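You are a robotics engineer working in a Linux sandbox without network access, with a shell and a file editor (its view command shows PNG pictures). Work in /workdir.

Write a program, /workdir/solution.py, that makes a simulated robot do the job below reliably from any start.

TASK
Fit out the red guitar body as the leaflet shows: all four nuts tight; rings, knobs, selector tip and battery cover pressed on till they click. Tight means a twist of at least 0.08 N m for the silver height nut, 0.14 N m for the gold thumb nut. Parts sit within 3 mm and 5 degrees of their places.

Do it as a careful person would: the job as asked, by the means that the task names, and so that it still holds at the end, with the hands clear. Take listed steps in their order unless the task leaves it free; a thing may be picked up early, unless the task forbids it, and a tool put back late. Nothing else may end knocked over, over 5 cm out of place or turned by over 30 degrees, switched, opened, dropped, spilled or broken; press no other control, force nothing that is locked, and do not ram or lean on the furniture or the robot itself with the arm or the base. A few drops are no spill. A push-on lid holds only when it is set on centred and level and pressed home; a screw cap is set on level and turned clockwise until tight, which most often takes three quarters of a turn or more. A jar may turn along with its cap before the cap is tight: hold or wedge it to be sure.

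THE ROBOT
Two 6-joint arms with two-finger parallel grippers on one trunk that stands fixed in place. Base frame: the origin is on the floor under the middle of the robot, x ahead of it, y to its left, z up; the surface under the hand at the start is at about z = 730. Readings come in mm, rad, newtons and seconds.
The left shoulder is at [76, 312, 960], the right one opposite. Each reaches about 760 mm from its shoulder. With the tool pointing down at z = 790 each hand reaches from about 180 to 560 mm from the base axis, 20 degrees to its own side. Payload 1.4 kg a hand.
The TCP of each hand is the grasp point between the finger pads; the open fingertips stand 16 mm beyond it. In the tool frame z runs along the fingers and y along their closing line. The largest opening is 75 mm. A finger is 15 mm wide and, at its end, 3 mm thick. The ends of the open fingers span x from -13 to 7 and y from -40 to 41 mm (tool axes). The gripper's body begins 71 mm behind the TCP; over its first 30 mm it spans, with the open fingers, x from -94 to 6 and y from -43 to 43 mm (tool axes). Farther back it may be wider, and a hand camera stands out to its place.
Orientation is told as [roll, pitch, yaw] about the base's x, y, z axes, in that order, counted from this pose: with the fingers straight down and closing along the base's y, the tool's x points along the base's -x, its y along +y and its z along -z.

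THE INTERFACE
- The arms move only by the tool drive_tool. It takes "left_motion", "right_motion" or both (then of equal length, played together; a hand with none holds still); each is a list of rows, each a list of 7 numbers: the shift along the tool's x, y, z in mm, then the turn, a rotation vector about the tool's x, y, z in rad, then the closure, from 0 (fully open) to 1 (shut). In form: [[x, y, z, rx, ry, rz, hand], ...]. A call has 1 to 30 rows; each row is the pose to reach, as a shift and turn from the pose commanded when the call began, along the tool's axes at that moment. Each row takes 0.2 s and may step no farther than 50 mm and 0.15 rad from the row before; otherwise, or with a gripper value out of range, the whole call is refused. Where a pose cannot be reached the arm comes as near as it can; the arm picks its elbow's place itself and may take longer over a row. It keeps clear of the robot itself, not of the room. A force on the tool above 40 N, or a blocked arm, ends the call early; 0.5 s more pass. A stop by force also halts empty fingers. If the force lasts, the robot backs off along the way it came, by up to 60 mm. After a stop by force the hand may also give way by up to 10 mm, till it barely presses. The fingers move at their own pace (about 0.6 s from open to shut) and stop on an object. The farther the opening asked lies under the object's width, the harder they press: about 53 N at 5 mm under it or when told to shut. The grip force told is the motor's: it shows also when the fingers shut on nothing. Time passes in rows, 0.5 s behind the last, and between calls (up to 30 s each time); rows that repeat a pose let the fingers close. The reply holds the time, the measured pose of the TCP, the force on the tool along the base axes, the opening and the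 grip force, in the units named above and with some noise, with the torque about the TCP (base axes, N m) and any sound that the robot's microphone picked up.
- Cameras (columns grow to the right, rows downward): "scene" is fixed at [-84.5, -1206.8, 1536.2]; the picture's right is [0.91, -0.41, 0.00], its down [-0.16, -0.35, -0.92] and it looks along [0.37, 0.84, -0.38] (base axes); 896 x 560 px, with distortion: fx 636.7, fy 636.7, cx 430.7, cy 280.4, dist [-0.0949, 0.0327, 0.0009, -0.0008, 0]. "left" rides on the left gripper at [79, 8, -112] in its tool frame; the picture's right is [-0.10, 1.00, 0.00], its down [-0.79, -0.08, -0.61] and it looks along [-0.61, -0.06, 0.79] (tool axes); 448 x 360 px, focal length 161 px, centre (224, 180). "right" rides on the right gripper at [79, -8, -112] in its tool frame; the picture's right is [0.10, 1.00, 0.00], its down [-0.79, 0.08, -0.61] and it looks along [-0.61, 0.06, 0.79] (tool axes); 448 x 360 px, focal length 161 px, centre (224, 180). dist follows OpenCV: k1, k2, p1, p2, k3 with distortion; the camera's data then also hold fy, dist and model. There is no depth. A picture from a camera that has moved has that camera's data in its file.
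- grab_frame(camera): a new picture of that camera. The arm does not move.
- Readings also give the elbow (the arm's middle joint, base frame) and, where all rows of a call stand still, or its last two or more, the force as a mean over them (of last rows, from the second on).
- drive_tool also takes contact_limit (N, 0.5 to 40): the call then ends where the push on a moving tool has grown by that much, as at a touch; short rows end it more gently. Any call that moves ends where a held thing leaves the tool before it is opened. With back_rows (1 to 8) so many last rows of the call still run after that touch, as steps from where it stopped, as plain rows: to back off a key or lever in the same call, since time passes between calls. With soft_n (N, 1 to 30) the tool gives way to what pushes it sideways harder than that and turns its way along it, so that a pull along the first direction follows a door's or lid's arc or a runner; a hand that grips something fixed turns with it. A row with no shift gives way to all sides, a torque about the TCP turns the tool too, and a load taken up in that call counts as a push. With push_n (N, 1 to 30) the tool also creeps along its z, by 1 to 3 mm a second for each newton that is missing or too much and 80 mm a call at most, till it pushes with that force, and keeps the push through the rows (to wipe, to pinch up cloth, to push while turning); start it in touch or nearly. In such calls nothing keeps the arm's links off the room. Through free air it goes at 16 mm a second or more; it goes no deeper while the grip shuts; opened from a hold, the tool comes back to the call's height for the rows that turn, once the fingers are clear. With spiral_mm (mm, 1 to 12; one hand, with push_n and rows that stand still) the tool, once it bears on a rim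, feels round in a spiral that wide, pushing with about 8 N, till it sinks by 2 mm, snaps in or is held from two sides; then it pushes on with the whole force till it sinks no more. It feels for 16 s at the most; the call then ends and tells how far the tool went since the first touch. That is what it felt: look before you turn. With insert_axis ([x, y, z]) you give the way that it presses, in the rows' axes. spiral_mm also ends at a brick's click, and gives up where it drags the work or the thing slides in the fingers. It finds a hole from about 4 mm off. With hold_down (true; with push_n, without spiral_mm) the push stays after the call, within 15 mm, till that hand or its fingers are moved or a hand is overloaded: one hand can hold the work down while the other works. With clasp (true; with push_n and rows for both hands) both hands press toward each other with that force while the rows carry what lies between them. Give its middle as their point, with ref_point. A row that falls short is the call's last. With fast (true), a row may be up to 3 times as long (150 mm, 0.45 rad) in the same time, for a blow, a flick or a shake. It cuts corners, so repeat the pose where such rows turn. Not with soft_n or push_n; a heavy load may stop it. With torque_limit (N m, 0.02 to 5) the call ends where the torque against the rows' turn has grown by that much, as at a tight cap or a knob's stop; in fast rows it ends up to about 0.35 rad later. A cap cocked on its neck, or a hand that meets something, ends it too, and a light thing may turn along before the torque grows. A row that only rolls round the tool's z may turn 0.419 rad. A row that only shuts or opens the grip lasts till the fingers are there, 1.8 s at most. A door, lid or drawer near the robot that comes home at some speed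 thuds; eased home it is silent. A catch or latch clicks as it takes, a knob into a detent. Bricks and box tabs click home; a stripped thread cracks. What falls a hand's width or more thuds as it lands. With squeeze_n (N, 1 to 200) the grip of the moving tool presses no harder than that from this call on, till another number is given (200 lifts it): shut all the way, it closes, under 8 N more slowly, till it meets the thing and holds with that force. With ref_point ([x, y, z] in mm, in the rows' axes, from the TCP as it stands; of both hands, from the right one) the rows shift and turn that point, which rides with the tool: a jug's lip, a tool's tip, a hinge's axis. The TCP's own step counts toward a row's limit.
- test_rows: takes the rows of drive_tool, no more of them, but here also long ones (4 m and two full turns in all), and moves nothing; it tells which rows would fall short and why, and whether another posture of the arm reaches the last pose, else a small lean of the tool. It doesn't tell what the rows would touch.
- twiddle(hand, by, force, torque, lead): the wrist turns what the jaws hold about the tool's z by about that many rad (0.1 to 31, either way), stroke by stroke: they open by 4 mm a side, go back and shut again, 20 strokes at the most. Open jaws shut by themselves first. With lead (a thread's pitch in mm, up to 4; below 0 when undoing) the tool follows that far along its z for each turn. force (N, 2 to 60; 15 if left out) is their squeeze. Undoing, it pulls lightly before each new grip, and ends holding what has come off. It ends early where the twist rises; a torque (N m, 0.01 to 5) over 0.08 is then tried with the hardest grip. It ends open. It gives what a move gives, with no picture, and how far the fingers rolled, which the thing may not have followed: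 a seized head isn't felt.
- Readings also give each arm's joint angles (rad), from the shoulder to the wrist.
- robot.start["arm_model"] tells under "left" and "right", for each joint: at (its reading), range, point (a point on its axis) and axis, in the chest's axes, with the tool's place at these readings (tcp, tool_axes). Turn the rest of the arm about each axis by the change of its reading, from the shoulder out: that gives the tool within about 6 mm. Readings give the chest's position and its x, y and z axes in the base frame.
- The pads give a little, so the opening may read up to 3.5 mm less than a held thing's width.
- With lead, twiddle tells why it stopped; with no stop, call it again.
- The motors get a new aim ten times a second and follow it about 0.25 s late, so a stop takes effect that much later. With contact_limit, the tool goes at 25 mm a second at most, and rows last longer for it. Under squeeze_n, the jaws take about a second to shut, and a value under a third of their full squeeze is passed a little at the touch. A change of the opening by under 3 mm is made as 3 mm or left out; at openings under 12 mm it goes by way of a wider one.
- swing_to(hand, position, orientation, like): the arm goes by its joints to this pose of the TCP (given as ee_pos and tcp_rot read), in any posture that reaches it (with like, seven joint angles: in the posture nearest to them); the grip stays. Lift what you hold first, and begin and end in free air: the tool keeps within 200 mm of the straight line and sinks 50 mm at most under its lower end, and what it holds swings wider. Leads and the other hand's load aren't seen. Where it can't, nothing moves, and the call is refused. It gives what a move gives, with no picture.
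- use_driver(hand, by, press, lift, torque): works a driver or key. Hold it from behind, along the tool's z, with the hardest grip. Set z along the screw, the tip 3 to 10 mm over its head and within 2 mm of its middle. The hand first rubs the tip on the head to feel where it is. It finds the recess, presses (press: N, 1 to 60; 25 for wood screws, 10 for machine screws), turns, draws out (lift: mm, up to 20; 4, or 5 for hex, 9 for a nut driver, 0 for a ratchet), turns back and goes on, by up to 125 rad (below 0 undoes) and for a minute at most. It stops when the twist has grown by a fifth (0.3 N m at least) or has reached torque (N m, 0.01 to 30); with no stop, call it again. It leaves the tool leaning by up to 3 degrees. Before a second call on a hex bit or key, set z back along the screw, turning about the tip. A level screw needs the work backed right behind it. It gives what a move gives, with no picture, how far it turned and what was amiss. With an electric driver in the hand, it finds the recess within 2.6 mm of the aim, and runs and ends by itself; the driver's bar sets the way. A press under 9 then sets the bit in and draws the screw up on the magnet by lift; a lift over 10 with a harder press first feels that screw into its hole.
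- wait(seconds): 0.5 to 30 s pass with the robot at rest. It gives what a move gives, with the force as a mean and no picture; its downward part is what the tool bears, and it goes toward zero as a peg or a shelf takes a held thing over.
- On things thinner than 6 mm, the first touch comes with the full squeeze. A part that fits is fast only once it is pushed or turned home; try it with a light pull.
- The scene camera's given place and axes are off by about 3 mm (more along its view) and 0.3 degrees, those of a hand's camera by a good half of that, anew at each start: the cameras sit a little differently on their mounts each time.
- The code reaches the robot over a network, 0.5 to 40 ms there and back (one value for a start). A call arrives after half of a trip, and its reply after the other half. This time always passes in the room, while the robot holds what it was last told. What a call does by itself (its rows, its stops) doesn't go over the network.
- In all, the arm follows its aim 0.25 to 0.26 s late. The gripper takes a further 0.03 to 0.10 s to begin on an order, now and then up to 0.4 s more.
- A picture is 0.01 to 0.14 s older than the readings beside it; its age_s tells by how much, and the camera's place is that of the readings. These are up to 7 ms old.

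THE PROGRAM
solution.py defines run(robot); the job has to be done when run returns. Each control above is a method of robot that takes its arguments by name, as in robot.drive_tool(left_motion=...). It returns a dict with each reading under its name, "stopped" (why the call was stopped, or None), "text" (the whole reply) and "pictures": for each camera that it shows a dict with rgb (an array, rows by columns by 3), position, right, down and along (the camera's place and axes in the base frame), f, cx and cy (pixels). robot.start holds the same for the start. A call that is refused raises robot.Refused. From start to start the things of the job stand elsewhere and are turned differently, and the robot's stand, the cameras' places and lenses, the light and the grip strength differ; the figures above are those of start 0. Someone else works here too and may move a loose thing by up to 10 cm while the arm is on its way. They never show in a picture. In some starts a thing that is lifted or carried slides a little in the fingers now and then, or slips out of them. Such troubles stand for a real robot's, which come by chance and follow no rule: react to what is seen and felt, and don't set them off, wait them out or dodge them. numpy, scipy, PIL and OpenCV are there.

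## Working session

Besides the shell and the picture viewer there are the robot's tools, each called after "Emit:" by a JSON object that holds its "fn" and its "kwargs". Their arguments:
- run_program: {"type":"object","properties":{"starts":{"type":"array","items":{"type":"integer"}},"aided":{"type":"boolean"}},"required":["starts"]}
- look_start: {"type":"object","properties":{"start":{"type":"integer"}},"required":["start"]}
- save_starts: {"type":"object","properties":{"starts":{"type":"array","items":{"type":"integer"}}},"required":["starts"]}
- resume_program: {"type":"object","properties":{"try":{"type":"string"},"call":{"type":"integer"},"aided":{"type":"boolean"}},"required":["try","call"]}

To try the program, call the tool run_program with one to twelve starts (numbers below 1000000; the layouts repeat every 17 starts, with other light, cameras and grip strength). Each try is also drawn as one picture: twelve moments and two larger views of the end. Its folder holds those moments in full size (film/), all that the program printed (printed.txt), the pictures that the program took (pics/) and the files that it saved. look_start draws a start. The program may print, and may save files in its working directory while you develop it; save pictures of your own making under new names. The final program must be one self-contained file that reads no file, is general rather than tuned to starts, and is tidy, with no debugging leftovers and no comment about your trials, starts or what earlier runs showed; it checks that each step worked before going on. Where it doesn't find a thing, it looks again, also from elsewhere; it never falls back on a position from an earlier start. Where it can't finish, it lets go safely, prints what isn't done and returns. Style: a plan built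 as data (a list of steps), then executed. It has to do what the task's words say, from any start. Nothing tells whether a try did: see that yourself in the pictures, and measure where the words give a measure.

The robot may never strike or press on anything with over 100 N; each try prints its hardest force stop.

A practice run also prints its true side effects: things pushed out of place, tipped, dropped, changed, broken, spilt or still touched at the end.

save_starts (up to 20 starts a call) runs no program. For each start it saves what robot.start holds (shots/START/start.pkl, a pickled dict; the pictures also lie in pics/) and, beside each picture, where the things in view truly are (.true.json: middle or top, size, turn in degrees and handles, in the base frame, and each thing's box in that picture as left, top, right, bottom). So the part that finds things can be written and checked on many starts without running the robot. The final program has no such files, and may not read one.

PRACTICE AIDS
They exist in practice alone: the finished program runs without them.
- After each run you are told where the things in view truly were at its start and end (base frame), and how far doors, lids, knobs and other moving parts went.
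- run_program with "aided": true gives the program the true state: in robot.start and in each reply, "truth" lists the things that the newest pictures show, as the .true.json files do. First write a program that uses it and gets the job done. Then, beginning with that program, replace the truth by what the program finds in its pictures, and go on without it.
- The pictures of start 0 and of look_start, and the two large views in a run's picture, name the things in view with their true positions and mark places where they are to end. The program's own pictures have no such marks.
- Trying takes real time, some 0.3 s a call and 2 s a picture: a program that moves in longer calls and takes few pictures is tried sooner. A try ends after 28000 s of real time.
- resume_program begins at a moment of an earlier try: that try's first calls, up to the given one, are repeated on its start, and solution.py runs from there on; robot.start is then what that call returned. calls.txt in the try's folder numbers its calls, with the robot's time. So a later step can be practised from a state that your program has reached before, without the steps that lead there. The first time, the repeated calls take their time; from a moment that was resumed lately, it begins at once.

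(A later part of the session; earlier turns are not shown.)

```bash
cd /workdir && cat dev/30_fit.py dev/40_arm.py
```

```text
# ---------------------------------------------------------------- fitting shapes to pictures


class View:
    """A hand camera's picture, the camera's pose, and the things that hide parts of it."""

    def __init__(self, picture, pose, screens=()):
        self.rgb = np.ascontiguousarray(picture["rgb"])
        self.pixels = self.rgb.astype(np.float32)
        self.f = picture["f"]
        self.centre = np.array([picture["cx"], picture["cy"]]) - 0.5
        self.size = np.array(self.rgb.shape[1::-1])
        self.pose, self.screens, self.tensors = pose, list(screens), {}

    @property
    def eye(self):
        return self.pose[:3, 3]

    def labels(self):
        return recognise(self.rgb)

    def slopes(self, blur):
        """The structure tensor of the colours (xx, xy, yy), smoothed over so many pixels."""
        if blur not in self.tensors:
            dx, dy = (cv2.Sobel(self.pixels, -1, i, 1 - i, scale=0.125) for i in (1, 0))
            tensor = np.dstack([(dx * dx).sum(2), (dx * dy).sum(2), (dy * dy).sum(2)])
            size = np.sqrt(tensor[..., :1] + tensor[..., 2:])
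            ridge = (size / (cv2.dilate(size, np.ones((3, 3), np.uint8))[..., None] + 1e-3)) ** 2
            self.tensors[blur] = cv2.GaussianBlur(tensor * (ridge / (size + EDGE_STEP)) ** 2, (0, 0), blur)
        return self.tensors[blur]

    def move(self, change):
        """Correct the camera's pose, and with it that of the hand."""
        self.pose, self.tool = change @ self.pose, change @ self.tool
        self.screens = [(shape, change @ T) for shape, T in self.screens]

    def project(self, points):
        local = (points - self.eye) @ self.pose[:3, :3]
        depth = np.maximum(local[..., 2], 1.0)
        return local[..., :2] / depth[..., None] * self.f + self.centre, depth

    def rays(self, uv):
        xy = (np.asarray(uv, float) - self.centre) / self.f
        return unit(np.concatenate([xy, np.ones_like(xy[..., :1])], -1) @ self.pose[:3, :3].T)

    def shows(self, points, margin=2, screens=()):
        uv, depth = self.project(points)
        ok = (depth > 20) & (uv > margin).all(1) & (uv < self.size - 1 - margin).all(1)
        for shape, T in [*self.screens, *screens]:
            if ok.any():
                back = inv(T)
                ok[ok] = ~shape.blocks(apply(back, points[ok]), apply(back, self.eye))
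        return ok


def sample(image, uv, how=cv2.INTER_LINEAR):
    uv = uv.astype(np.float32)
    return cv2.remap(image, uv[..., 0], uv[..., 1], how, borderMode=cv2.BORDER_REPLICATE)


def edge_evidence(view, pieces, T, reach, screens=()):
    """Look across each visible model edge for colour steps.

    pieces are (shape, pose in the model's frame). Gives the edge points, the derivative of
    their offset (px) by the model's twist, their weights, and the offsets and strengths
    of the three best steps at each.
    """
    rows = []
    for shape, local in pieces:
        pose = T @ local
        e = shape.seen_from(apply(inv(pose), view.eye))
        rows.append(np.c_[apply(pose, e[:, :3]), e[:, 3:6] @ pose[:3, :3].T, e[:, 13:]])
    e = np.vstack(rows)
    e = e[view.shows(e[:, :3], 2, screens)]
    if len(e) < 3:
        return None
    points = e[:, :3]
    uv, depth = view.project(points)
    along = view.project(points + 0.1 * e[:, 3:6])[0] - uv
    weight = e[:, 6] * np.minimum(np.linalg.norm(along, axis=1) * 10, 1.5)
    along = unit(along)
    normal = np.c_[-along[:, 1], along[:, 0]]
    steps = np.arange(-reach - 1.5, reach + 1.6, 0.5)
    line = uv[:, None] + steps[:, None] * normal[:, None]
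    profile = sum(sample(view.pixels, line + s * along[:, None], cv2.INTER_CUBIC)
                  for s in (-0.8, 0, 0.8)) / 3
    change = profile[:, 3:] - profile[:, :-3]
    steps = (steps[3:] + steps[:-3]) / 2
    size = np.where(e[:, 7:] > 0, np.maximum(change[..., 0], 0) * 1.5, np.linalg.norm(change, axis=2))
    before, middle, after = size[:, :-2], size[:, 1:-1], size[:, 2:]
    peak = np.where((middle > before) & (middle >= after), middle, 0)
    offset = steps[1:-1] + 0.25 * np.clip((after - before) / (2 * middle - before - after + 1e-3), -1, 1)
    near_best = cv2.dilate(size, np.ones((1, 11), np.uint8))[:, 1:-1]
    strength = peak ** 2 / (peak ** 2 + 18 ** 2) * np.minimum(1.6 * peak / (near_best + 1e-3), 1) ** 2
    best = np.argsort(-strength * np.exp(-0.5 * (offset / reach) ** 2), 1)[:, :3]
    pull = np.c_[normal * view.f, -((uv - view.centre) * normal).sum(1)] / depth[:, None]
    pull = pull @ view.pose[:3, :3].T
    slope = np.c_[pull, cross(points - T[:3, 3], pull)]
    return points, slope, weight, np.take_along_axis(offset, best, 1), np.take_along_axis(strength, best, 1)


@dataclass
class Fit:
    pose: np.ndarray
    information: np.ndarray  # what the pictures alone tell of the pose
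    score: float = 0.0  # the share of the visible edges that were found
    amount: float = 0.0  # how much edge was visible


def fit(views, pieces, start, cov, reaches=(5, 3, 2), prior=None, screens=()):
    """Move a model from its start pose until its edges lie on those of the pictures."""
    if isinstance(pieces, Shape):
        pieces = [(pieces, np.eye(4))]
    prior = start if prior is None else prior
    stiffness = np.linalg.inv(cov)
    result = Fit(start, np.zeros((6, 6)))
    for reach in reaches:
        found = [edge_evidence(view, pieces, result.pose, reach, screens) for view in views]
        found = [f for f in found if f is not None]
        if not found:
            break
        _, slope, weight, offset, strength = (np.concatenate(part) for part in zip(*found))
        home, step = twist_to(result.pose, prior), np.zeros(6)
        for sigma in np.geomspace(0.55 * reach, max(0.2 * reach, 0.6), 6):
            match = strength * np.exp(-0.5 * ((offset - (slope @ step)[:, None]) / sigma) ** 2)
            share = match / (match.sum(1, keepdims=True) + 0.1)
            trust = weight / max(sigma, 0.8) ** 2
            information = slope.T @ (slope * (trust * share.sum(1))[:, None])
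            wish = slope.T @ (trust * (share * offset).sum(1))
            step = np.linalg.solve(information + stiffness, wish + stiffness @ home)
        match = strength * np.exp(-0.5 * ((offset - (slope @ step)[:, None]) / 0.7) ** 2)
        result = Fit(nudge(result.pose, step), information, weight @ match.max(1) / weight.sum(), weight.sum())
    return result


# ---------------------------------------------------------------- the arms

JOINTS = [0, 1, 3, 4, 5, 6]  # the readings of the six real joints
FRICTION = np.array([6, 25, 15, 12, 9, 10]) * 1e-3  # how far each joint trails its command


def read_pose(reply, side):
    roll, pitch, yaw = reply[side + "_tcp_rot"]
    return frame(reply[side + "_ee_pos"], rot(yaw * Z) @ rot(pitch * Y) @ rot(roll * X) @ DOWN)


class Chain:
    """The kinematics of one arm: a turning shoulder, three joints in one plane, and a wrist."""

    def __init__(self, start, side):
        model = start["arm_model"][side]
        self.low, self.high = np.array(model["range"])[JOINTS].T
        self.points = np.array(model["point"])[JOINTS] + start["chest position"]
        self.axes = unit(np.array(model["axis"])[JOINTS])
        self.tool = frame(np.add(model["tcp"], start["chest position"]), np.array(model["tool_axes"]).T)
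        self.tool, axes, self.points = self.links(-np.array(model["at"])[JOINTS])
        self.axes, self.tool[:3, :3] = axes.round(), self.tool[:3, :3].round()
        self.mirror, self.shoulder = -self.axes[0, 2], self.points[0]
        self.points[:, 1] = self.shoulder[1]
        self.points[4] = self.points[5] = self.points[3] + Z * (self.points[4, 2] - self.points[3, 2])
        self.wrist = apply(inv(self.tool), self.points[4]) * [1, 0, 1]
        self.tool[:3, 3] = self.points[4] - self.tool[:3, :3] @ self.wrist

    def links(self, q):
        """The tool's pose, and each joint's axis and place."""
        R, t, axes, points = np.eye(3), np.zeros(3), [], []
        for axis, point, turn in zip(self.axes, self.points, q):
            axes.append(R @ axis)
            points.append(R @ point + t)
            R = R @ rot(axis * turn)
            t = points[-1] - R @ point
        return frame(t, R) @ self.tool, np.array(axes), np.array(points)

    def forward(self, q):
        return self.links(q)[0]

    def jacobian(self, q, origin=None):
        T, axes, points = self.links(q)
        return np.vstack([cross(axes, (T[:3, 3] if origin is None else origin) - points).T, axes.T])

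    def inverse(self, T):
        """The joint angles for one pose or many; NaN where it is too far or too near."""
        offset, upper, fore, hand = np.diff(self.points[:5], axis=0)
        wrist = T[..., :3, :3] @ self.wrist + T[..., :3, 3] - self.shoulder
        azimuth = np.arctan2(wrist[..., 1], wrist[..., 0])
        c, s = np.cos(azimuth)[..., None], np.sin(azimuth)[..., None]
        out, side, up = c * T[..., 0, :3] + s * T[..., 1, :3], c * T[..., 1, :3] - s * T[..., 0, :3], T[..., 2, :3]
        pitch = np.arctan2(out[..., 2], up[..., 2]) % (2 * np.pi)
        swing = np.arccos(np.clip(-self.mirror * side[..., 2], -1, 1))
        u = np.cos(pitch)[..., None] * out - np.sin(pitch)[..., None] * up
        roll = self.mirror * np.arctan2(u[..., 1], u[..., 0])
        r = np.hypot(wrist[..., 0], wrist[..., 1]) - offset[0] - hand[2] * np.sin(pitch)
        z = wrist[..., 2] - offset[2] - hand[2] * np.cos(pitch)
        a, b = np.linalg.norm(upper), np.linalg.norm(fore)
        cosine = (r * r + z * z - a * a - b * b) / (2 * a * b)
        bend = np.arccos(np.where(np.abs(cosine) <= 1, cosine, np.nan))
        lift = np.arctan2(r, z) - np.arctan2(b * np.sin(bend), a + b * np.cos(bend))
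        elbow = bend - np.arctan2(fore[0], fore[2])
        return np.stack([-self.mirror * azimuth, lift, elbow, pitch - lift - elbow, swing, roll], -1)

    def room(self, q):
        """How far (rad) these angles stay from the joints' limits and from a straight elbow."""
        low = np.maximum(self.low, [-1.3, -9, 0.55, -9, 0.5, -9])
        high = np.minimum(self.high, [1.3, 9, 9, 9, 2.6, 9])
        return np.nan_to_num(np.minimum(q - low, high - q), nan=-1).min(-1)

    def gravity(self, q):
        """Roughly the weight's torque (N m) about each joint."""
        T, axes, points = self.links(q)
        masses = [(1.3, points[2], 2), (1.0, points[3], 3), (0.9, apply(T, [-44, 0, -125]), 6)]
        return sum(-0.00981 * m * cross(axes, p - points)[:, 2] * (np.arange(6) < n) for m, p, n in masses)


def camera_pose(picture):
    axes = np.c_[picture["right"], picture["down"], picture["along"]]
    return frame(picture["position"], rot(rotvec(axes)))


class Geometry:
    """Where a hand and its camera truly are over the guitar body, given what the motors read.

    The unknowns are the pose of the robot's base, each joint's offset and sag, the first
    joint's play and the tool's seat. They are learnt from sightings of the body and the board.
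    """

    SPREAD = np.r_[0.01, [0.03] * 2, [0.05] * 3, 0.002, 0.002, 0.008, 0.01, 0.1, [0.3] * 3, [0.002] * 3]
    USUAL = np.r_[np.zeros(6), 0.001, 0, 0.01, 0.02, -0.5, np.zeros(6)]
    BASE_SPREAD = np.array([30, 30, 3, 0.01, 0.01, 0.1])

    def __init__(self, start, side):
        self.chain = Chain(start, side)
        self.mount = inv(read_pose(start, side)) @ camera_pose(start["pictures"][side])
        self.reset(frame([0, 0, BODY_Z]))

    def reset(self, body):
        """Start anew from a rough pose of the body in the base frame."""
        self.body, self.rough, self.errors, self.sightings = body, body, self.USUAL.copy(), []
        self.cov = np.diag(np.r_[self.BASE_SPREAD, self.SPREAD] ** 2)

    def basis(self, q, lag=0.0):
        return np.c_[np.eye(6), np.diag(self.chain.gravity(q))[:, 1:5], np.eye(6)[:, 0] * lag]

    def seat(self):
        return frame(self.errors[11:14], rot(self.errors[14:]))

    def tool(self, q, lag=0.0):
        return inv(self.body) @ self.chain.forward(q + self.basis(q, lag) @ self.errors[:11]) @ self.seat()

    def rough_joints(self, goals):
        """About the readings for each of these tool poses."""
        return self.chain.inverse(self.body @ goals) - self.errors[:6]

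    def joints(self, goal):
        """The readings at which the tool is truly at the goal."""
        q = self.chain.inverse(self.body @ goal @ inv(self.seat()))
        return q - self.basis(q - self.errors[:6]) @ self.errors[:11] if np.isfinite(q).all() else q

    def slope(self, q, lag, origin):
        """How the unknowns shift and turn a frame at this origin that rides with the hand."""
        basis, T = self.basis(q, lag), self.tool(q, lag)
        back = np.kron(np.eye(2), self.body[:3, :3].T)
        joints = back @ self.chain.jacobian(q + basis @ self.errors[:11], apply(self.body, origin))
        seat = carry(T[:3, 3], origin) @ np.kron(np.eye(2), T[:3, :3])
        wobble = joints * [8e-4, 8e-4, 8e-4, 2e-3, 2e-3, 2e-3]
        return np.c_[-carry(np.zeros(3), origin) @ back, joints @ basis, seat], wobble @ wobble.T + spread(0.2, 5e-4)

    def doubt(self, q, lag, origin=np.zeros(3)):
        """The covariance of where the hand's camera sees a frame at the origin."""
        J, noise = self.slope(q, lag, origin)
        return J @ self.cov @ J.T + noise

    def learn(self, q, lag, camera, result, play):
        """Take in a fit of marks that have this play to a picture that was taken to be from this camera pose."""
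        noise = self.slope(q, lag, np.zeros(3))[1] + play
        weight = result.information @ np.linalg.inv(np.eye(6) + noise @ result.information)
        self.sightings.append((q, lag, inv(camera) @ result.pose, weight))
        stiffness = np.r_[self.BASE_SPREAD, self.SPREAD] ** -2
        for _ in range(2):
            A = np.diag(stiffness)
            b = stiffness * np.r_[twist_to(self.body, self.rough), self.USUAL - self.errors]
            for q, lag, seen, weight in self.sightings:
                miss = twist_to(np.eye(4), self.tool(q, lag) @ self.mount @ seen)
                J = self.slope(q, lag, np.zeros(3))[0]
                weight = weight / max(1, miss @ weight @ miss / 12) ** 0.5
                A, b = A + J.T @ weight @ J, b - J.T @ weight @ miss
            self.cov = np.linalg.inv(A)
            step = self.cov @ b
            self.body, self.errors = nudge(self.body, step[:6]), self.errors + step[6:]

    def fit_mount(self, pictures, width):
        """Find the camera's place on the hand from the outline of the open fingers."""
        pieces = [(shape.outline_only(), T) for shape, T in hand_pieces(width)[:2]]
        views = [View(picture, self.mount) for picture in pictures]
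        result = fit(views, pieces, np.eye(4), spread(1.7, 0.002), (7, 5, 3, 2))
        if result.score > 0.5:
            self.mount = inv(result.pose) @ self.mount
```

```bash
cd /workdir && cat dev/45_hand.py dev/50_body.py
```

```text
# ---------------------------------------------------------------- driving a hand

SAFE_Z = 56.0  # over the body's top face, nothing of the job stands this high
PARKED = np.array([-0.75, 0.05, 1.75, 1.35, 1.57, 0.0])
SHAKE = FRICTION * [1, 1, -1, 1, 1, 1]
USUAL_TRIM = np.array([0, -4, -6, 1, 0, 0]) * 1e-3
STIFFNESS = np.array([80, 80, 80, 10, 10, 10]) * 1e3  # N mm per rad
HAND_CORNERS = np.array([[x, y, z] for x, z in ((7, 16), (-6, 16), (-94, -71), (100, -100)) for y in (-40, 40)], float)


class Trouble(Exception):
    """A step did not go as it should."""


class Hand:
    """One arm with its gripper and camera. Poses are the true ones, in the guitar body's frame."""

    def __init__(self, robot, side):
        self.robot, self.side = robot, side
        self.geometry = Geometry(robot.start, side)
        self.chain, self.given_mount = self.geometry.chain, self.geometry.mount
        self.opening, self.load, self.hold = FULL_OPENING, None, None
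        self.clicks, self.ground = 0, None
        self.bias = np.eye(4)  # what the last picture added to the pose that the geometry gives
        self.take(robot.start)
        self.aim, self.trim = self.q, USUAL_TRIM

    def take(self, reply):
        self.reply = reply
        self.q = self.chain.inverse(read_pose(reply, self.side))
        self.width = reply[self.side + "_width"]
        self.listen(reply)

    def listen(self, reply):
        self.clicks += bool(re.search("heard:.*(snap|click)", reply.get("text", "")))
        note(tag="text", text=extra(reply.get("text", "")))

    @property
    def lag(self):
        return float(np.clip(self.aim[0] - self.q[0], -0.008, 0.008))

    @property
    def pose(self):
        return self.bias @ self.geometry.tool(self.q, self.lag)

    @property
    def shoulder(self):
        return apply(inv(self.geometry.body), self.chain.shoulder)

    def joints(self, goal):
        """The joint angles for a pose; at the end of the arm's reach the tool leans a little to get there."""
        axis = unit(cross(goal[:3, 3] - self.shoulder, Z))
        for lean in np.arange(0, 0.3, 0.005):
            q = self.geometry.joints(inv(self.bias) @ nudge(goal, np.r_[0, 0, 0, lean * axis]))
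            if q[2] > 0.49 and self.chain.room(q) > -0.1:
                return np.clip(q, self.chain.low + 0.035, self.chain.high - 0.035)
        raise Trouble("a pose was out of reach")

    def play(self, path, **options):
        """Run through these joint angles, one a row. False if the robot stopped on the way."""
        closure = 1 - self.opening / FULL_OPENING
        for i in range(0, len(path), 24):
            back = inv(self.chain.forward(self.aim))
            steps = [back @ self.chain.forward(q) for q in path[i:i + 24]]
            rows = [[*T[:3, 3].tolist(), *rotvec(T[:3, :3]).tolist(), closure] for T in steps]
            self.take(self.robot.drive_tool(**{self.side + "_motion": rows}, **options))
            self.aim = path[i + len(rows) - 1]
            if self.reply["stopped"] or "out of reach" in self.reply["text"]:
                self.relax()
                return False
        return True

    def relax(self):
        """Command the pose that the hand is in, so that it presses on nothing."""
        self.aim, side = self.q, self.side
        with contextlib.suppress(self.robot.Refused):
            self.take(self.robot.swing_to(hand=side, position=self.reply[side + "_ee_pos"],
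                                          orientation=self.reply[side + "_tcp_rot"],
                                          like=self.reply[side + "_joint angles"]))

    def grip(self, opening, **options):
        self.opening = float(np.clip(opening, 0, FULL_OPENING))
        return self.play([self.aim], **options)

    def paced(self, path, step=40.0, turn=0.11):
        """Rows along a path of joint angles from the present aim, with a gentle start and end."""
        path = np.array([self.aim, *path])
        poses = [self.chain.forward(q) for q in path]
        moves = np.array([twist_to(a, b) for a, b in zip(poses, poses[1:])])
        cost = np.maximum(np.linalg.norm(moves[:, :3], axis=1) / step, np.linalg.norm(moves[:, 3:], axis=1) / turn)
        done = np.r_[0, np.cumsum(cost + 1e-6)]
        n = int(np.ceil(done[-1])) + 1
        share = np.cumsum(np.minimum(np.minimum(np.arange(n) + 0.5, n - 0.5 - np.arange(n)), 1))
        return list(np.array([np.interp(share / share[-1] * done[-1], done, column) for column in path.T]).T)

    def line(self, start, goal, n=6):
        twist = twist_to(start, goal)
        return [self.joints(nudge(start, twist * t)) for t in np.linspace(0, 1, n + 1)[1:]]

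    def lowest(self, T):
        points = HAND_CORNERS if self.load is None else np.vstack([HAND_CORNERS, apply(self.hold, self.load.kind.corners)])
        return apply(T, points)[:, 2].min()

    def headroom(self, T, floor=SAFE_Z):
        """How far the hand at this pose stays over a floor and over the things that stand fixed on the bench."""
        above = self.ground.clearance(self.geometry, T[None], self.opening)[1, 0] if self.ground else np.inf
        return min(self.lowest(T) - floor, above)

    def travel(self, goal, rest=2):
        """Go through free air, high over the work; the goal is a pose or joint angles."""
        far = goal.ndim == 1 or np.linalg.norm(twist_to(self.pose, goal) * [1, 1, 0, 60, 60, 60]) > 30
        if far:
            self.bias = np.eye(4)
        end, path = goal if goal.ndim == 1 else self.joints(goal), []
        for q in np.linspace(self.aim, end, 13 * far):
            T = self.geometry.tool(q)
            with contextlib.suppress(Trouble):
                path.append(q if self.headroom(T) > 0 else self.joints(raised(T, -self.headroom(T))))
        if not self.play(self.paced(path + [end]) + [end] * rest):
            raise Trouble("the arm was stopped on its way")
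        if far and rest:
            self.relax()

    def rise(self, height):
        self.glide(raised(self.pose, height), shake=0, step=8)

    def glide(self, goal, force=None, shake=1.0, step=5.0):
        """Go straight to a pose, leading each joint by its friction, and shake the joints to rest on it."""
        start = self.pose
        way = twist_to(start, goal)
        n = int(np.ceil(max(np.linalg.norm(way[:3]) / step, np.linalg.norm(way[3:]) / 0.06)))
        line = np.array([self.q, *self.line(start, goal, n)])
        path = list(line[1:] + FRICTION * np.clip(np.diff(line, axis=0) * n / 0.002, -1, 1))
        if shake:
            path += [line[-1] + shake * s * SHAKE for s in np.repeat([1.1, -1.0, 0.9, -0.8], 2)] + [line[-1]]
        lead = self.trim + (0 if force is None else self.strain(force))
        if not self.play(self.in_rows([q + lead for q in path + path[-1:] * (0 if shake else 2)])):
            raise Trouble("the hand was stopped")
        return twist_to(goal, self.pose)

    def settle(self, goal, within=0.8, step=10.0):
        """Come to rest on a pose in free air, learning what the joints fall short by."""
        for i in range(4):
            miss = self.glide(goal, shake=1.3 if i else 1.1, step=step)
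            self.trim = np.clip(self.trim + 0.6 * (self.joints(goal) - self.q), -FRICTION, FRICTION)
            if np.linalg.norm(miss[:3] * [1, 1, 0.5]) < within:
                break

    def rates(self):
        """How the TCP moves with each joint."""
        return self.geometry.body[:3, :3].T @ self.chain.jacobian(self.q)[:3]

    def dip(self, depth):
        """Go down (or up) a little by the shoulder alone, which alone keeps its line in spite of the friction."""
        turn, aim = -depth / self.rates()[2, 1], self.aim.copy()
        aim[1] = self.q[1] + self.trim[1] + np.sign(turn) * FRICTION[1]
        if not self.play([aim + share * turn * np.eye(6)[1] for share in (0, 0.33, 0.67, 1)]):
            raise Trouble("the hand was stopped")

    def over(self, goal, height):
        """The pose from which a dip by this height ends on the goal."""
        way = self.rates()[:, 1]
        return frame(goal[:3, 3] + way * height / way[2], goal[:3, :3])

    def circle(self, start, centre, turn, force=0.0, **options):
        """Turn the tool about the upright line through the centre, from the start pose. False if it was stopped."""
        n = int(np.ceil(abs(turn) / 0.11))
        about = [frame(centre, rot(t * Z)) @ frame(-centre) for t in np.linspace(0, turn, n + 1)]
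        line = np.array([self.joints(T @ start) for T in about])
        path = line + FRICTION * np.clip(np.gradient(line, axis=0) / 0.004, -1, 1) + self.trim
        if force:
            path += [self.strain(-force * Z, apply(inv(start), centre), q) for q in line]
        return self.play(self.in_rows(path), **options)

    def wiggle(self, force=2.0, size=3.0, rows=12):
        """Push down with the shoulder and the elbow, and stir the wrist so that the load slides into a hole."""
        strain = self.strain(-force * Z)
        aim = self.q + self.trim + strain + FRICTION * np.sign(strain) * [0, 1, 0, 0, 0, 0]
        turns = np.arange(rows) * np.pi / 2.5
        stir = size * np.sin(np.linspace(0.5, np.pi, rows))[:, None] ** 0.5 * FRICTION
        stir *= np.c_[np.zeros((rows, 3)), np.cos(turns), np.sin(turns), 0.7 * np.cos(1.6 * turns)]
        self.play(self.in_rows(aim + stir))

    def strain(self, force, point=None, q=None):
        """How far each joint's command has to lead so that a point of the tool pushes with this force."""
        q = self.q if q is None else q
        point = point if point is not None else np.zeros(3) if self.load is None else self.hold[:3, 3]
        jacobian = self.chain.jacobian(q, apply(self.chain.forward(q), point))[:3]
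        return jacobian.T @ (self.geometry.body[:3, :3] @ force) / STIFFNESS

    def press(self, force, point=None):
        """Push straight down with a force that grows and fades; gives the force that was read."""
        rest, strain = self.q + self.trim, self.strain(-force * Z, point)
        if not self.play(self.in_rows([rest + strain * s for s in (*np.linspace(0, 1, 7)[1:], 1, 1)])):
            return np.inf
        felt = np.linalg.norm(self.reply[self.side + "_ft_force"])
        say(f"    press {force} {reading(self)}")
        self.play(self.in_rows([rest + strain * s for s in (0.7, 0.35, 0, 0)]))
        return felt

    def in_rows(self, path):
        """The path, with steps that are too long for a row cut up."""
        rows, last = [], self.aim
        for q in path:
            move = twist_to(self.chain.forward(last), self.chain.forward(q))
            n = int(max(np.linalg.norm(move[:3]) / 42, np.linalg.norm(move[3:]) / 0.13)) + 1
            rows += list(np.linspace(last, q, n + 1)[1:])
            last = q
        return rows

    def look(self):
        reply = self.robot.grab_frame(camera=self.side)
        picture = reply["pictures"][self.side]
        self.listen(reply)
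        self.q, self.bias = self.chain.inverse(camera_pose(picture) @ inv(self.given_mount)), np.eye(4)
        T = self.pose
        view = View(picture, T @ self.geometry.mount, [(shape, T @ local) for shape, local in hand_pieces(self.width)])
        view.tool = T
        return view

    def gaze(self, target, distance, tilt, turn=0.0, lean=0.0):
        """The tool pose from which the camera sees the target clear of the fingers."""
        out = target - self.shoulder
        R = rot(np.arctan2(out[1], out[0]) * Z) @ rot(lean * X) @ rot(-tilt * Y) @ rot(turn * Z) @ DOWN
        return frame(target - R @ (self.geometry.mount[:3, 3] + distance * unit(np.array([-0.17, 0, 1]))), R)

    def reachable_gaze(self, target, distance, tilt=0.0, turn=0.0, lean=0.0, floor=SAFE_Z):
        """The gaze nearest to the one asked that the arm can take, or None."""
        for more in (0, 0.15, -0.15, 0.3, -0.3, 0.45, 0.6, 0.75, 0.9):
            for farther in (0, 25, 50, 80):
                T = self.gaze(target, distance + farther, tilt + more, turn, lean)
                if self.chain.room(self.geometry.rough_joints(T)) > 0.08 and self.headroom(T, floor) > 0:
                    return T
        return None


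# ---------------------------------------------------------------- finding the guitar body


def spot_body(view):
    """The pose of the red body's outline in a picture, in the frame of the camera's pose."""
    cell, half = 4.0, 52
    rgb = view.pixels
    red = np.where((rgb[..., 0] > 1.7 * rgb[..., 1:].max(2)) & (rgb[..., 0] > 45), 1, -1).astype(np.float32)
    xs, ys = np.meshgrid(np.arange(50, 1000, cell), np.arange(-550, 550, cell))
    ground = np.stack([xs, ys, np.full_like(xs, BODY_Z)], -1)
    plan = sample(red, view.project(ground)[0]) * view.shows(ground.reshape(-1, 3)).reshape(xs.shape)
    best = (0, None)
    for yaw in np.arange(72) * np.pi / 36:
        outline = (OUTLINE @ rot(yaw * Z)[:2, :2].T / cell + half).round().astype(np.int32)
        stencil = cv2.polylines(np.zeros((2 * half + 1,) * 2, np.float32), [outline], True, -1, 9)
        match = cv2.matchTemplate(plan.astype(np.float32), cv2.fillPoly(stencil, [outline], 1), cv2.TM_CCORR)
        _, score, _, (i, j) = cv2.minMaxLoc(match)
        if score / np.abs(stencil).sum() > best[0]:
            best = (score / np.abs(stencil).sum(), frame(ground[j + half, i + half], rot(yaw * Z)))
    return best[1] if best[0] > 0.3 else None


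def learn_from(hand, view, marks, screens=(), expected=np.eye(4), play=0.0):
    """Fit marks to a picture, let the arm learn from it, and put the view and the hand into the marks' frame.

    Gives the marks' pose, or None if they were not made out; they are then taken to be as expected.
    """
    geometry, found = hand.geometry, None
    cov = geometry.doubt(hand.q, hand.lag) + play
    starts = [expected]
    if not geometry.sightings:
        starts = [frame([x, y, 0], rot(yaw * Z)) for x in (-12, 0, 12) for y in (-12, 0, 12) for yaw in (-0.07, 0, 0.07)]
    reaches = (8, 6, 4, 3, 2) if len(geometry.sightings) < 6 else (5, 3, 2)
    result = max((fit([view], marks, T, cov, reaches, expected, screens) for T in starts), key=lambda r: r.score * r.amount)
    note(tag="marks", score=result.score, amount=result.amount, pose=result.pose, play=np.ndim(play))
    if result.score > 0.5 and result.amount > (20 if geometry.sightings else 90):
        geometry.learn(hand.q, hand.lag, view.pose, result, play)
        change = hand.pose @ inv(view.tool)
        view.move(change)
        cov = geometry.doubt(hand.q, hand.lag) + play
        found = fit([view], marks, change @ result.pose, cov, (3, 2), expected, screens).pose
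    hand.bias = inv(expected if found is None else found)
    view.move(hand.bias)
    return found


def find_body(hand, marks):
    """Look for the body from one place after another, until its pockets are made out."""
    geometry, views = hand.geometry, []
    for x, y, distance in ((510, 0, 330), (510, 0, 260), (500, 150, 330), (500, -150, 330), (400, 0, 380), (620, 0, 380)):
        geometry.reset(frame([0, 0, BODY_Z]))
        goal = hand.reachable_gaze(np.array([x, y, 0.0]), distance, 0.3)
        if goal is None:
            continue
        hand.travel(goal, 4)
        view = hand.look()
        view.move(geometry.body)
        body = spot_body(view)
        if body is not None:
            geometry.reset(body)
            hand.travel(hand.reachable_gaze(np.array([-20.0, 0, 0]), 240, 0.3), 4)
            if learn_from(hand, hand.look(), marks) is not None:
                return
    raise Trouble("the guitar body was not found")
```

```bash
cd /workdir && cat dev/55_plan.py dev/60_see.py
```

```text
# ---------------------------------------------------------------- planning grasps

PEGS = [(-180, 10), (-145, -120), (2, -97), (88, -114)]
STANDS = [(247, -45, 16, 0), (322, -50, 8, 0)]  # x, y, radius, top
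STOPS = [(330, 0), (350, 120), (350, -120), (400, 230), (400, -230), (430, 340), (430, -340)]  # in the base frame
NEAREST = 295.0  # nothing is set down nearer to the robot than this
TRUNK_X = 165.0  # the hands stay farther ahead than this
MOVE_COST = 5.0
LEAST_ROOM = 4.5  # how far each finger has to stand off a part before it closes
GRAZE = 1.5  # how far a grasp may eat into the margins if there is no better one
NUT_ROOM = 6.0  # how far each finger stands off a nut between strokes


class Ground:
    """The height of whatever the hand must keep off, as a map, and the tool poses that have failed."""

    CELL, CORNER, SIZE = 1.5, np.array([-690.0, -480.0]), (920, 560)

    def __init__(self, parts, failed=()):
        self.failed = failed
        self.map = np.full(self.SIZE[::-1], TABLE_Z - BODY_Z, np.float32)
        self.add(BOARD, BOARD_Z - BODY_Z)
        self.add(OUTLINE, 0)
        for body in (body for hollow in HOLLOWS for body in hollow.solids):
            self.add(body.corners[:, :2], body.corners[:, 2].min(), np.minimum)
        for x, y, r, top in [(x, y, 8, -12) for x, y in PEGS] + STANDS:
            self.add(circle(r, x, y), top)
        for y in range(LEAFLET_Y - 10, 300, 5):
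            self.add(rectangle(2 * LEAFLET_X, 200, 0, y + 100), (y - LEAFLET_Y) * LEAFLET_SLOPE)
        for shape, T in [(POSTS, np.eye(4))] + [(part.kind.shape, part.pose) for part in parts]:
            for body in shape.solids:
                points = apply(T, body.corners)
                self.add(points[:, :2], points[:, 2].max())
        self.eroded = cv2.erode(self.map, np.ones((3, 3), np.uint8))
        self.maps = np.array([cv2.dilate(self.map, cv2.getStructuringElement(cv2.MORPH_ELLIPSE, (n, n))) + margin
                              for n, margin in ((5, 1.5), (3, 0.8), (13, 4.0), (7, 0.8))])

    def cells(self, xy):
        return np.clip(((xy - self.CORNER) / self.CELL).round(), 0, np.subtract(self.SIZE, 1)).astype(np.int32)

    def add(self, points, top, merge=np.maximum):
        cells = cv2.convexHull(self.cells(points))[:, 0]
        (i, j), (k, m) = cells.min(0), cells.max(0) + 1
        window = self.map[j:m, i:k]
        inside = cv2.fillPoly(np.zeros(window.shape, np.uint8), [cells - [i, j]], 1) > 0
        window[inside] = merge(window[inside], top)

    def height(self, xy):
        cells = self.cells(xy)
        return self.map[cells[..., 1], cells[..., 0]]

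    def floor(self, xy):
        """The height that surely bears a thing at these places."""
        cells = self.cells(xy)
        return self.eroded[cells[..., 1], cells[..., 0]]

    def clearance(self, geometry, poses, width):
        """How far each pose of a hand that is open so wide stays above everything: with scant and with ample margins."""
        points = hand_at(width, geometry.mount[1, 3]) @ poses[:, :3, :3].transpose(0, 2, 1) + poses[:, None, :3, 3]
        i, j = self.cells(points[..., :2]).transpose(2, 0, 1)
        return np.array([(points[..., 2] - self.maps[HAND_TIP + ample, j, i]).min(1) for ample in (0, 2)])

    def opening(self, geometry, tool, width):
        """The widest useful opening round a part for which there is room."""
        widths = np.minimum(width + 2 * np.linspace(LEAST_ROOM, 9, 4), FULL_OPENING)
        above = np.minimum(self.clearance(geometry, np.array([tool] * len(widths)), widths)[0], 0)
        return widths[np.minimum.accumulate(above) >= above[0] - 0.3].max()

    def rests(self, kind, body):
        """Poses in which a part could be set down on the board, clear of other things and near the robot."""
        room = cv2.distanceTransform((self.map == BOARD_Z - BODY_Z).astype(np.uint8), cv2.DIST_L2, 3) * self.CELL
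        xy = np.stack(np.meshgrid(*[np.arange(0, n, 4) for n in self.SIZE]), -1).reshape(-1, 2) * self.CELL + self.CORNER
        ahead = apply(body, at_height(xy, 0))[:, :2]
        worth = np.where(ahead[:, 0] > NEAREST, 4 * np.minimum(room[::4, ::4].ravel(), kind.radius + 30), -np.inf)
        for i in {(worth - np.linalg.norm(ahead - anchor, axis=1)).argmax() for anchor in STOPS}:
            for up in kind.rests:
                for yaw in np.arange(1 if kind.round and up[2] else 8) * np.pi / (8 if up[2] else 4):
                    pose = resting(kind, rot(yaw * Z) @ turn_onto(up, Z), np.r_[xy[i], BOARD_Z - BODY_Z])
                    cells = self.cells(apply(pose, kind.shape.edges[:, :3])[:, :2])
                    if room[cells[:, 1], cells[:, 0]].min() > 6:
                        yield pose


def pose_costs(hand, ground, poses, width, drop=0.0, graze=GRAZE, spare=0.06, room=LEAST_ROOM, cant_limit=0.6):
    """What speaks against each tool pose (inf if it can't be taken), and how much higher it has to stay."""
    shape, T = poses.shape[:-2], poses.reshape(-1, 4, 4)
    width, body = np.broadcast_to(width, shape).ravel(), hand.geometry.body
    cost, lift = np.full(len(T), np.inf), np.zeros(len(T))
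    cant, tilt = np.abs(T[:, 2, 1]), np.arccos(np.clip(-T[:, 2, 2], -1, 1))
    ahead = (body[0] @ T[..., :3] @ HAND_CORNERS.T).min(1) + T[..., 3] @ body[0]
    i = np.flatnonzero((cant < cant_limit) & (tilt < 1.25) & (ahead > TRUNK_X))
    slack = np.min([hand.chain.room(hand.geometry.rough_joints(frame(z * Z) @ T[i])) for z in (0, 30)], 0)
    i, slack = i[slack > spare], slack[slack > spare]
    openings = (width[i], np.minimum(width[i] + 2 * room, FULL_OPENING))
    scant, ample = np.min([ground.clearance(hand.geometry, T[i], w) for w in openings], 0)
    lift[i] = np.clip(-scant, 0, drop)
    short = np.maximum(-scant - drop, 0)
    total = 0.06 / np.minimum(slack, 0.3) + 1.5 * tilt[i] ** 2 + 6 * cant[i] ** 2 + 0.3 * lift[i] + 1.5 * short
    total += 0.3 / (1 + np.maximum(scant, 0)) + 0.4 * np.clip(-ample - lift[i], 0, 4)
    for F in ground.failed:
        turned = (1 - np.abs(T[i, :3, 1] @ F[:3, 1])) / 0.1 + (1 - T[i, :3, 2] @ F[:3, 2]) / 0.03
        total += 2.5 * np.exp(-((T[i, :3, 3] - F[:3, 3]) ** 2).sum(1) / 20 ** 2 - turned)
    cost[i] = np.where(short <= graze, total, np.inf)
    return cost.reshape(shape), lift.reshape(shape)


def squared(kind, pose):
    """The same pose, but a round part is spun so that its y lies level."""
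    if not kind.round or abs(pose[2, 2]) > 0.9999:
        return pose
    y = unit(cross(Z, pose[:3, 2]))
    return frame(pose[:3, 3], np.c_[cross(y, pose[:3, 2]), y, pose[:3, 2]])


def grasp_costs(hands, ground, kind, pose, **limits):
    """The cost of each hand's each grasp of a part at this pose, and the tool's pose for it."""
    g = kind.grasps
    T = (squared(kind, pose) @ kind.alike)[:, None] @ g.poses
    cost = np.array([pose_costs(hand, ground, T, g.width, **limits)[0] for hand in hands])
    return cost.min(1), T[cost.argmin(1), np.arange(len(g.cost))]


@dataclass
class Move:
    """One pick and place: the hand, the tool's pose at the part, the width of the hold, and where the part goes."""
    hand: "Hand"
    tool: np.ndarray
    width: float
    target: np.ndarray
    final: bool


def plan_move(hands, ground, part, step, goal, taker=None, move_cost=MOVE_COST):
    """The first move of the cheapest way to bring a part to its goal, with stops on the board if need be."""
    kind, g = part.kind, part.kind.grasps
    take, tools = grasp_costs(hands, ground, kind, part.pose)
    take = take + g.cost + [[0 if taker in (None, hand) else 2] for hand in hands]
    leaning = np.arccos(np.clip(np.abs(g.poses[:, 2, 2]) if kind.two_sided else -g.poses[:, 2, 2], -1, 1))
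    there = grasp_costs(hands, ground, kind, goal, drop=step.drop, graze=0.2)[0]
    onward = np.where(g.final, 1.5 * there + g.cost + (18 if step.clicks else 9) * leaning ** 2, np.inf)
    ways = [(take + onward + (0 if part.upright else np.inf), None)]
    stops = []
    if np.isfinite(take.min()) and ways[0][0].min() > move_cost + 3:
        for pose in ground.rests(kind, hands[0].geometry.body):
            cost = grasp_costs(hands, ground, kind, pose)[0]
            aslant = np.min([cost[:, like] + 0.4 * abs(slant) for slant, like in kind.toppled.items()], 0)
            stops.append((pose, cost + g.cost, aslant if pose[2, 2] > 0.9 else cost + 3))
        between = np.full_like(onward, np.inf)
        for _ in range(4 if stops else 0):
            totals = np.array([put + (again + (np.minimum(onward, between) if pose[2, 2] > 0.9 else between)).min()
                               for pose, again, put in stops]) + move_cost
            between = totals.min(0)
            ways.append((take + between, totals.argmin(0)))
    cost, which = min(ways, key=lambda way: way[0].min())
    say(f"    plan {cost.min():.1f} take {take.min():.1f} onward {onward.min():.1f} stops {len(stops)}")
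    if not np.isfinite(cost.min()):
        return None
    h, j = np.unravel_index(cost.argmin(), cost.shape)
    return Move(hands[h], tools[h, j], g.width[j], goal if which is None else stops[which[h, j]][0], which is None)


def plan_stroke(hands, ground, nut):
    """The hand, the tool's first pose and the angle of the best stroke that turns a nut clockwise."""
    g, best = nut.kind.grasps, (np.inf, None)
    tools = (nut.seat @ nut.kind.alike[:ROUND])[::-1, None] @ g.poses
    for hand in hands:
        worst = cost = pose_costs(hand, ground, tools, g.width, graze=0.2, spare=0.08, room=NUT_ROOM)[0]
        for steps in range(1, ROUND // 2 + 1):
            worst = np.maximum(worst, np.roll(cost, -steps, 0))
            total = worst + 1.5 * g.cost + 12 / steps
            if total.min() < best[0]:
                best = (total.min(), (hand, tools[np.unravel_index(total.argmin(), total.shape)], 2 * np.pi * steps / ROUND))
    return best[1]


def top_of(part, side=np.zeros(3)):
    """A point on a part's top face, as near to its middle (shifted to this side) as may be."""
    points, normals = apply(part.pose, part.kind.skin), unit(part.kind.facing) @ part.pose[2, :3]
    points = points[normals > normals.max() - 0.1]
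    points = points[part.kind.shape.gap(apply(inv(part.pose), points + 6 * Z)) > 3]
    far = np.linalg.norm((points - part.place - side)[:, :2], axis=1)
    first = points[(far - 0.5 * points[:, 2]).argmin()]
    return points[np.linalg.norm(points - first, axis=1) < 6].mean(0)


def plan_touch(hands, ground, point, shift=np.zeros(3)):
    """The cost, the hand and the tool's pose with which shut fingers best touch a point and follow it by a shift."""
    best, tips = (np.inf, None, None), np.array([[-7.5, 0, 16], [0, 0, 16], [7, 0, 16]])
    for hand in hands:
        axis, tools = unit(cross(point - hand.shoulder, Z)), []
        for lean, aside, yaw in itertools.product(np.arange(0, 1.1, 0.17), (-0.5, 0, 0.5), np.arange(16) * np.pi / 8):
            R = rot(lean * rot(aside * Z) @ axis) @ rot(yaw * Z) @ DOWN
            tools.append(frame(point - R @ tips[(tips @ R[2] + [0.5, 0, 0.5]).argmin()], R))
        cost = np.max([pose_costs(hand, ground, frame(shift * share + Z) @ np.array(tools), 0.0, room=0, cant_limit=0.9)[0]
                       for share in ((0, 0.25, 0.5, 0.75, 1) if shift.any() else (0,))], 0)
        best = min(best, (cost.min(), hand, tools[cost.argmin()]), key=lambda entry: entry[0])
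    return best


def plan_slide(hands, ground, part):
    """The shift by which a part that can't be taken where it lies is best slid over the bench, or None."""
    best, point, skin = (np.inf, None), top_of(part), apply(part.pose, part.kind.skin)
    for length, heading in itertools.product((15, 35, 70, 150), np.arange(12) * np.pi / 6):
        shift = length * rot(heading * Z) @ X
        swept, end = skin + np.linspace(0, 1, 12)[1:, None, None] * shift, part.place + shift
        on_table = abs(end[0]) < TABLE[:, 0].max() - 60 and end[1] > min(TABLE[:, 1].min() + 40, part.place[1] - 1)
        if on_table and (ground.floor(swept[..., :2]) < swept[..., 2] + 2).all():
            take = (grasp_costs(hands, ground, part.kind, frame(shift) @ part.pose)[0] + part.kind.grasps.cost).min()
            cost = min(take, 10 + min(np.linalg.norm(end - hand.shoulder) for hand in hands) / 15) + length / 60
            if cost < best[0]:
                cost += plan_touch(hands, ground, point, shift)[0]
                best = min(best, (cost, shift), key=lambda entry: entry[0])
    return best[1]


# ---------------------------------------------------------------- recognising and locating the parts

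NET_WIDTHS = (20, 32, 40, 40)
NET_DOWN, NET_UP = (1, 2, 2, 1), (0, 1, 1)  # the residual layers at each level
RANDOM = np.random.default_rng(0)


def recognise(rgb):
    """Label a picture at half its size with a small U-shaped convolutional net.

    The channels are the chance of each kind of part, that of any part, and how far up
    its own axis (0 to 1) the part's visible surface is.
    """
    stream = io.BytesIO(zlib.decompress(base64.b85decode("".join(NET_WEIGHTS.split()))))

    def layer(x, n, size=1):
        scale, bias = np.frombuffer(stream.read(4 * n), "<f2").reshape(2, n).astype(np.float32)
        weights = np.frombuffer(stream.read(size * size * x.shape[2] * n), np.int8).reshape(size, size, -1, n) * scale
        padded = np.pad(x, [(size // 2,) * 2] * 2 + [(0, 0)])
        return bias + sum(padded[i:i + len(x), j:j + x.shape[1]] @ weights[i, j] for i, j in np.ndindex(size, size))

    def residual(x, times):
        for _ in range(times):
            x = x + np.maximum(layer(x, x.shape[2], 3), 0)
        return x

    x = np.sqrt(np.pad(rgb, [(0, -n % 16) for n in rgb.shape[:2]] + [(0, 0)], "edge") / np.float32(255)) * 4 - 2.4
    levels = []
    for n, times in zip(NET_WIDTHS, NET_DOWN):
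        x = np.concatenate([x[i::2, j::2] for i, j in np.ndindex(2, 2)], 2)
        x = residual(np.maximum(layer(x, n, 1 if levels else 3), 0), times)
        levels.append(x)
    for skip, times in zip(levels[-2::-1], NET_UP):
        x = residual(skip + layer(x, skip.shape[2]).repeat(2, 0).repeat(2, 1), times)
    x = layer(x, len(KINDS) + 2)[:rgb.shape[0] // 2, :rgb.shape[1] // 2]
    odds = np.exp(x[..., :-1] - x[..., :-1].max(2, keepdims=True))
    chance = odds[..., 1:] / odds.sum(2, keepdims=True)
    return np.dstack([chance, chance.sum(2), x[..., -1]])


class Chart:
    """How strongly each kind of part has been seen on each spot of the bench; near and new pictures count most."""

    CELL = 4.0

    def __init__(self, ground, body):
        axes = [np.arange(a, a + n * ground.CELL, self.CELL) for a, n in zip(ground.CORNER, ground.SIZE)]
        self.xy = np.stack(np.meshgrid(*axes), -1)
        self.height = ground.height(self.xy)
        self.bench = (self.height < 1) & (self.xy @ body[0, :2] + body[0, 3] > TRUNK_X + 40)
        self.seen = np.zeros((*self.height.shape, len(KINDS)), np.float32)
        self.weight = np.zeros(self.height.shape, np.float32)

    def add(self, view, screens):
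        points = np.dstack([self.xy, self.height + 7])
        distance = np.linalg.norm(points - view.eye, axis=2)
        ok = self.bench & (distance < np.minimum(480, 2.8 * (view.eye[2] - self.height)))
        ok[ok] = view.shows(points[ok], 4, screens)
        weight = (200 / distance[ok]) ** 4
        self.weight[ok] = np.minimum(self.weight[ok], 0.6) + weight
        i, j = np.clip(view.project(points[ok])[0] / 2, 0, view.size / 2 - 1).astype(int).T
        self.seen[ok] += (weight / self.weight[ok])[:, None] * (view.labels[j, i, :len(KINDS)] - self.seen[ok])

    def forget(self, kind, place, radius):
        near = np.linalg.norm(self.xy - place[:2], axis=2) < radius
        self.seen[near, KINDS.index(kind)], self.weight[near] = 0, np.minimum(self.weight[near], 0.1)

    def spots(self, kind, taken, n):
        """The n likeliest places of this kind, away from those that are taken."""
        sigma = 0.5 * kind.radius + 3
        mass = cv2.GaussianBlur(self.seen[..., KINDS.index(kind)], (0, 0), sigma / self.CELL)
        mass *= 2 * np.pi * (sigma ** 2 + 0.25 * kind.radius ** 2) / kind.area
        found = []
        for i in range(len(taken) + n):
            peak = np.unravel_index(mass.argmax(), mass.shape)
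            spot = taken[i][:2] if i < len(taken) else self.xy[peak]
            if i >= len(taken) and mass[peak] > 0.1:
                found.append(np.r_[spot, self.height[peak]])
            mass[np.linalg.norm(self.xy - spot, axis=2) < kind.radius + 14] = 0
        return found


class Likeness:
    """How well a part at given poses matches some pictures: their labels (up to 1) and their edges (as much again)."""

    def __init__(self, kind, views, place):
        self.kind, self.looks = kind, []
        z = kind.skin[:, 2]
        self.level = np.abs(z) / kind.top if kind.two_sided else (z - kind.bottom) / (kind.top - kind.bottom)
        for view in views:
            labels = view.labels
            own, other = labels[..., KINDS.index(kind)], labels[..., -2] - labels[..., KINDS.index(kind)]
            uv = np.stack(np.meshgrid(*[np.arange(0.5, n, 2) for n in view.size]), -1)
            middle, depth = view.project(place)
            near = np.linalg.norm(uv - middle, axis=2) < (1.5 * kind.radius + 30) * view.f / depth
            rays, clear = view.rays(uv[near]), np.zeros(own.shape, np.float32)
            beyond = view.eye + rays * ((place[2] + 1 - view.eye[2]) / np.minimum(rays[:, 2], -0.05))[:, None]
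            clear[near] = view.shows(beyond, 0, [(BODY, np.eye(4))])
            gain = 2 * own + other - 1
            labels = np.dstack([np.where(clear > 0, gain, 0.6 * np.maximum(gain, 0)), own, labels[..., -1], clear])
            self.looks.append((view, labels, np.linalg.norm(view.eye - place) ** -2))

    def __call__(self, R, p, blur=None):
        total = sum(weight * (self.filling(view, labels, R, p) + (self.edges(view, labels, R, p, blur) if blur else 0))
                    for view, labels, weight in self.looks)
        return total / sum(weight for _, _, weight in self.looks)

    def filling(self, view, labels, R, p):
        kind = self.kind
        points = kind.skin @ R.transpose(0, 2, 1) + p[:, None]
        area = np.maximum((unit(view.eye - p)[:, None] @ R)[:, 0] @ kind.facing.T, 0) / kind.area
        uv = view.project(points)[0]
        gain, own, level, _ = sample(labels, uv / 2 - 0.25).transpose(2, 0, 1)
        area *= in_sight(view, points, uv)
        return (area * (gain - LEVEL * own * np.abs(level - self.level))).sum(1)

    def edges(self, view, labels, R, p, blur):
        eye = ((view.eye - p)[:, None] @ R)[:, 0]
        e = self.kind.shape.edges
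        seen = self.kind.edge_sights[(unit(eye) @ SIGHTS.T).argmax(1)]
        sight = unit(eye[:, None] - e[:, :3])
        f1, f2 = (sight * e[:, 6:9]).sum(-1), (sight * e[:, 9:12]).sum(-1)
        seen = seen & np.where(e[:, 12] > 0, f1 * f2 < 0, np.maximum(f1, f2) > 0.12)
        i, j = np.nonzero(seen)
        points = (R[i] @ e[j, :3, None])[..., 0] + p[i]
        uv = view.project(points)[0]
        along = view.project(points + 0.1 * (R[i] @ e[j, 3:6, None])[..., 0])[0] - uv
        weight = e[j, 13] * np.linalg.norm(along, axis=1) * in_sight(view, points, uv)
        weight *= sample_list(labels, uv / 2 - 0.25)[:, 3]
        xx, xy, yy = sample_list(view.slopes(blur), uv).T
        dx, dy = unit(along).T
        step = np.maximum(xx * dy * dy - 2 * xy * dx * dy + yy * dx * dx - 0.5 * (xx * dx * dx + 2 * xy * dx * dy + yy * dy * dy), 0)
        found = np.sqrt(step)
        usual = self.kind.edge_length * view.f / np.linalg.norm(view.eye - p, axis=1) * 0.1
        return EDGE * np.bincount(i, weight * (found - EDGE_BASE), len(R)) / usual


LEVEL, EDGE, EDGE_BASE, EDGE_STEP = 1.2, 2.0, 0.3, 12.0


def sample_list(image, uv):
    padded = np.pad(uv, [(0, -len(uv) % 256), (0, 0)])
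    return sample(image, padded.reshape(-1, 256, 2)).reshape(len(padded), -1)[:len(uv)] if len(uv) else np.zeros((0, image.shape[2]))


def in_sight(view, points, uv):
    """Which of these points lie in the picture and not behind the board's edge."""
    share = np.clip((BOARD_Z - BODY_Z - points[..., 2:]) / (view.eye[2] - points[..., 2:]), 0, 1)
    crossing = points[..., :2] + share * (view.eye[:2] - points[..., :2])
    behind = (share[..., 0] > 0.005) & ((crossing > BOARD.min(0)) & (crossing < BOARD.max(0))).all(-1)
    return ((uv > 0) & (uv < view.size)).all(-1) & ~behind


def evolve(value, R, p, shift, turn, blurs, size=60, along=False):
    """A random search for the pose of the highest value, from these poses, in ever smaller steps.

    shift and turn are the first steps' sizes along each axis, or their directions if along is set.
    """
    for i, blur in enumerate(blurs):
        best = np.argsort(-value(R, p, blur))[np.arange(size) % 5]
        step = RANDOM.normal(size=(size, 6)) * 0.72 ** i * (np.arange(size) >= 5)[:, None]
        step = step[:, [0, 0, 0, 3, 3, 3]] if along else step
        R, p = Rotation.from_rotvec(step[:, 3:] * turn).as_matrix() @ R[best], p[best] + step[:, :3] * shift
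    values = value(R, p, blurs[-1])
    return frame(p[values.argmax()], R[values.argmax()])


def locate(kind, views, ground, spot, leaning=True):
    """How well the pictures show a part near a spot, and its pose there: flat, or leaning on something."""
    likeness = Likeness(kind, views, spot)
    feet = np.vstack([kind.corners, kind.skin[::3]])

    def gaps(R, p):
        points = feet @ R.transpose(0, 2, 1) + p[:, None]
        return points[..., 2] - ground.floor(points[..., :2])

    def standing(R, p, blur):
        p[:, 2] -= gaps(R, p).min(1)
        return likeness(R, p, blur)

    def free(R, p, blur):
        gap = gaps(R, p)
        return likeness(R, p, blur) - 0.04 * np.maximum(gap.min(1), 0) + 0.4 * np.minimum(gap + 0.5, 0).mean(1)

    def rated(pose, unlikely=0.0):
        R, p = pose[None, :3, :3], pose[None, :3, 3]
        gap = gaps(R, p)[0]
        borne = apply(pose, feet[gap < max(gap.min(), 0) + 1.5])[:, :2].astype(np.float32)
        tipping = -cv2.pointPolygonTest(cv2.convexHull(borne), pose[:2, 3].tolist(), True)
        return free(R, p, 0.5)[0] - np.clip(0.03 * (tipping - 1), 0, 0.15) - unlikely, pose

    found = []
    for up in kind.lies:
        for quarter in range(1 if kind.round and abs(up[2]) == 1 else 4 if kind.round else 2):
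            R = np.array([rot(yaw * Z) @ turn_onto(up, Z) for yaw in (quarter + np.arange(200) / 200) * np.pi / 2])
            p = spot + RANDOM.normal(size=(len(R), 3)) * (5 + 0.1 * kind.radius)
            found.append(rated(evolve(standing, R, p, 3.0, 0.25 * Z, (None, None, None, 1.2, 1.2, 0.5, 0.5, 0.5))))
    flat = sorted(found, key=lambda entry: -entry[0])
    for (_, pose), toward in itertools.product(flat[:2 * leaning], (X, Y, -X, -Y)):
        slant = RANDOM.uniform(0.3, 1.0, (300, 1)) ** (1 + kind.radius / 25)
        R = Rotation.from_rotvec(slant * (toward + RANDOM.normal(size=(300, 3)) * 0.3)).as_matrix() @ pose[:3, :3]
        pose = evolve(free, R, pose[:3, 3] + RANDOM.normal(size=(300, 3)) * 3, 2.0, 3.5 / kind.radius, (None, None, 1.2, 1.2, 1.2))
        pose = fit(views, kind.shape, pose, spread([2, 2, 1.2], 0.15), (3, 2, 2)).pose
        found.append(rated(pose, 0.06))
    return max(found, key=lambda entry: entry[0])
```

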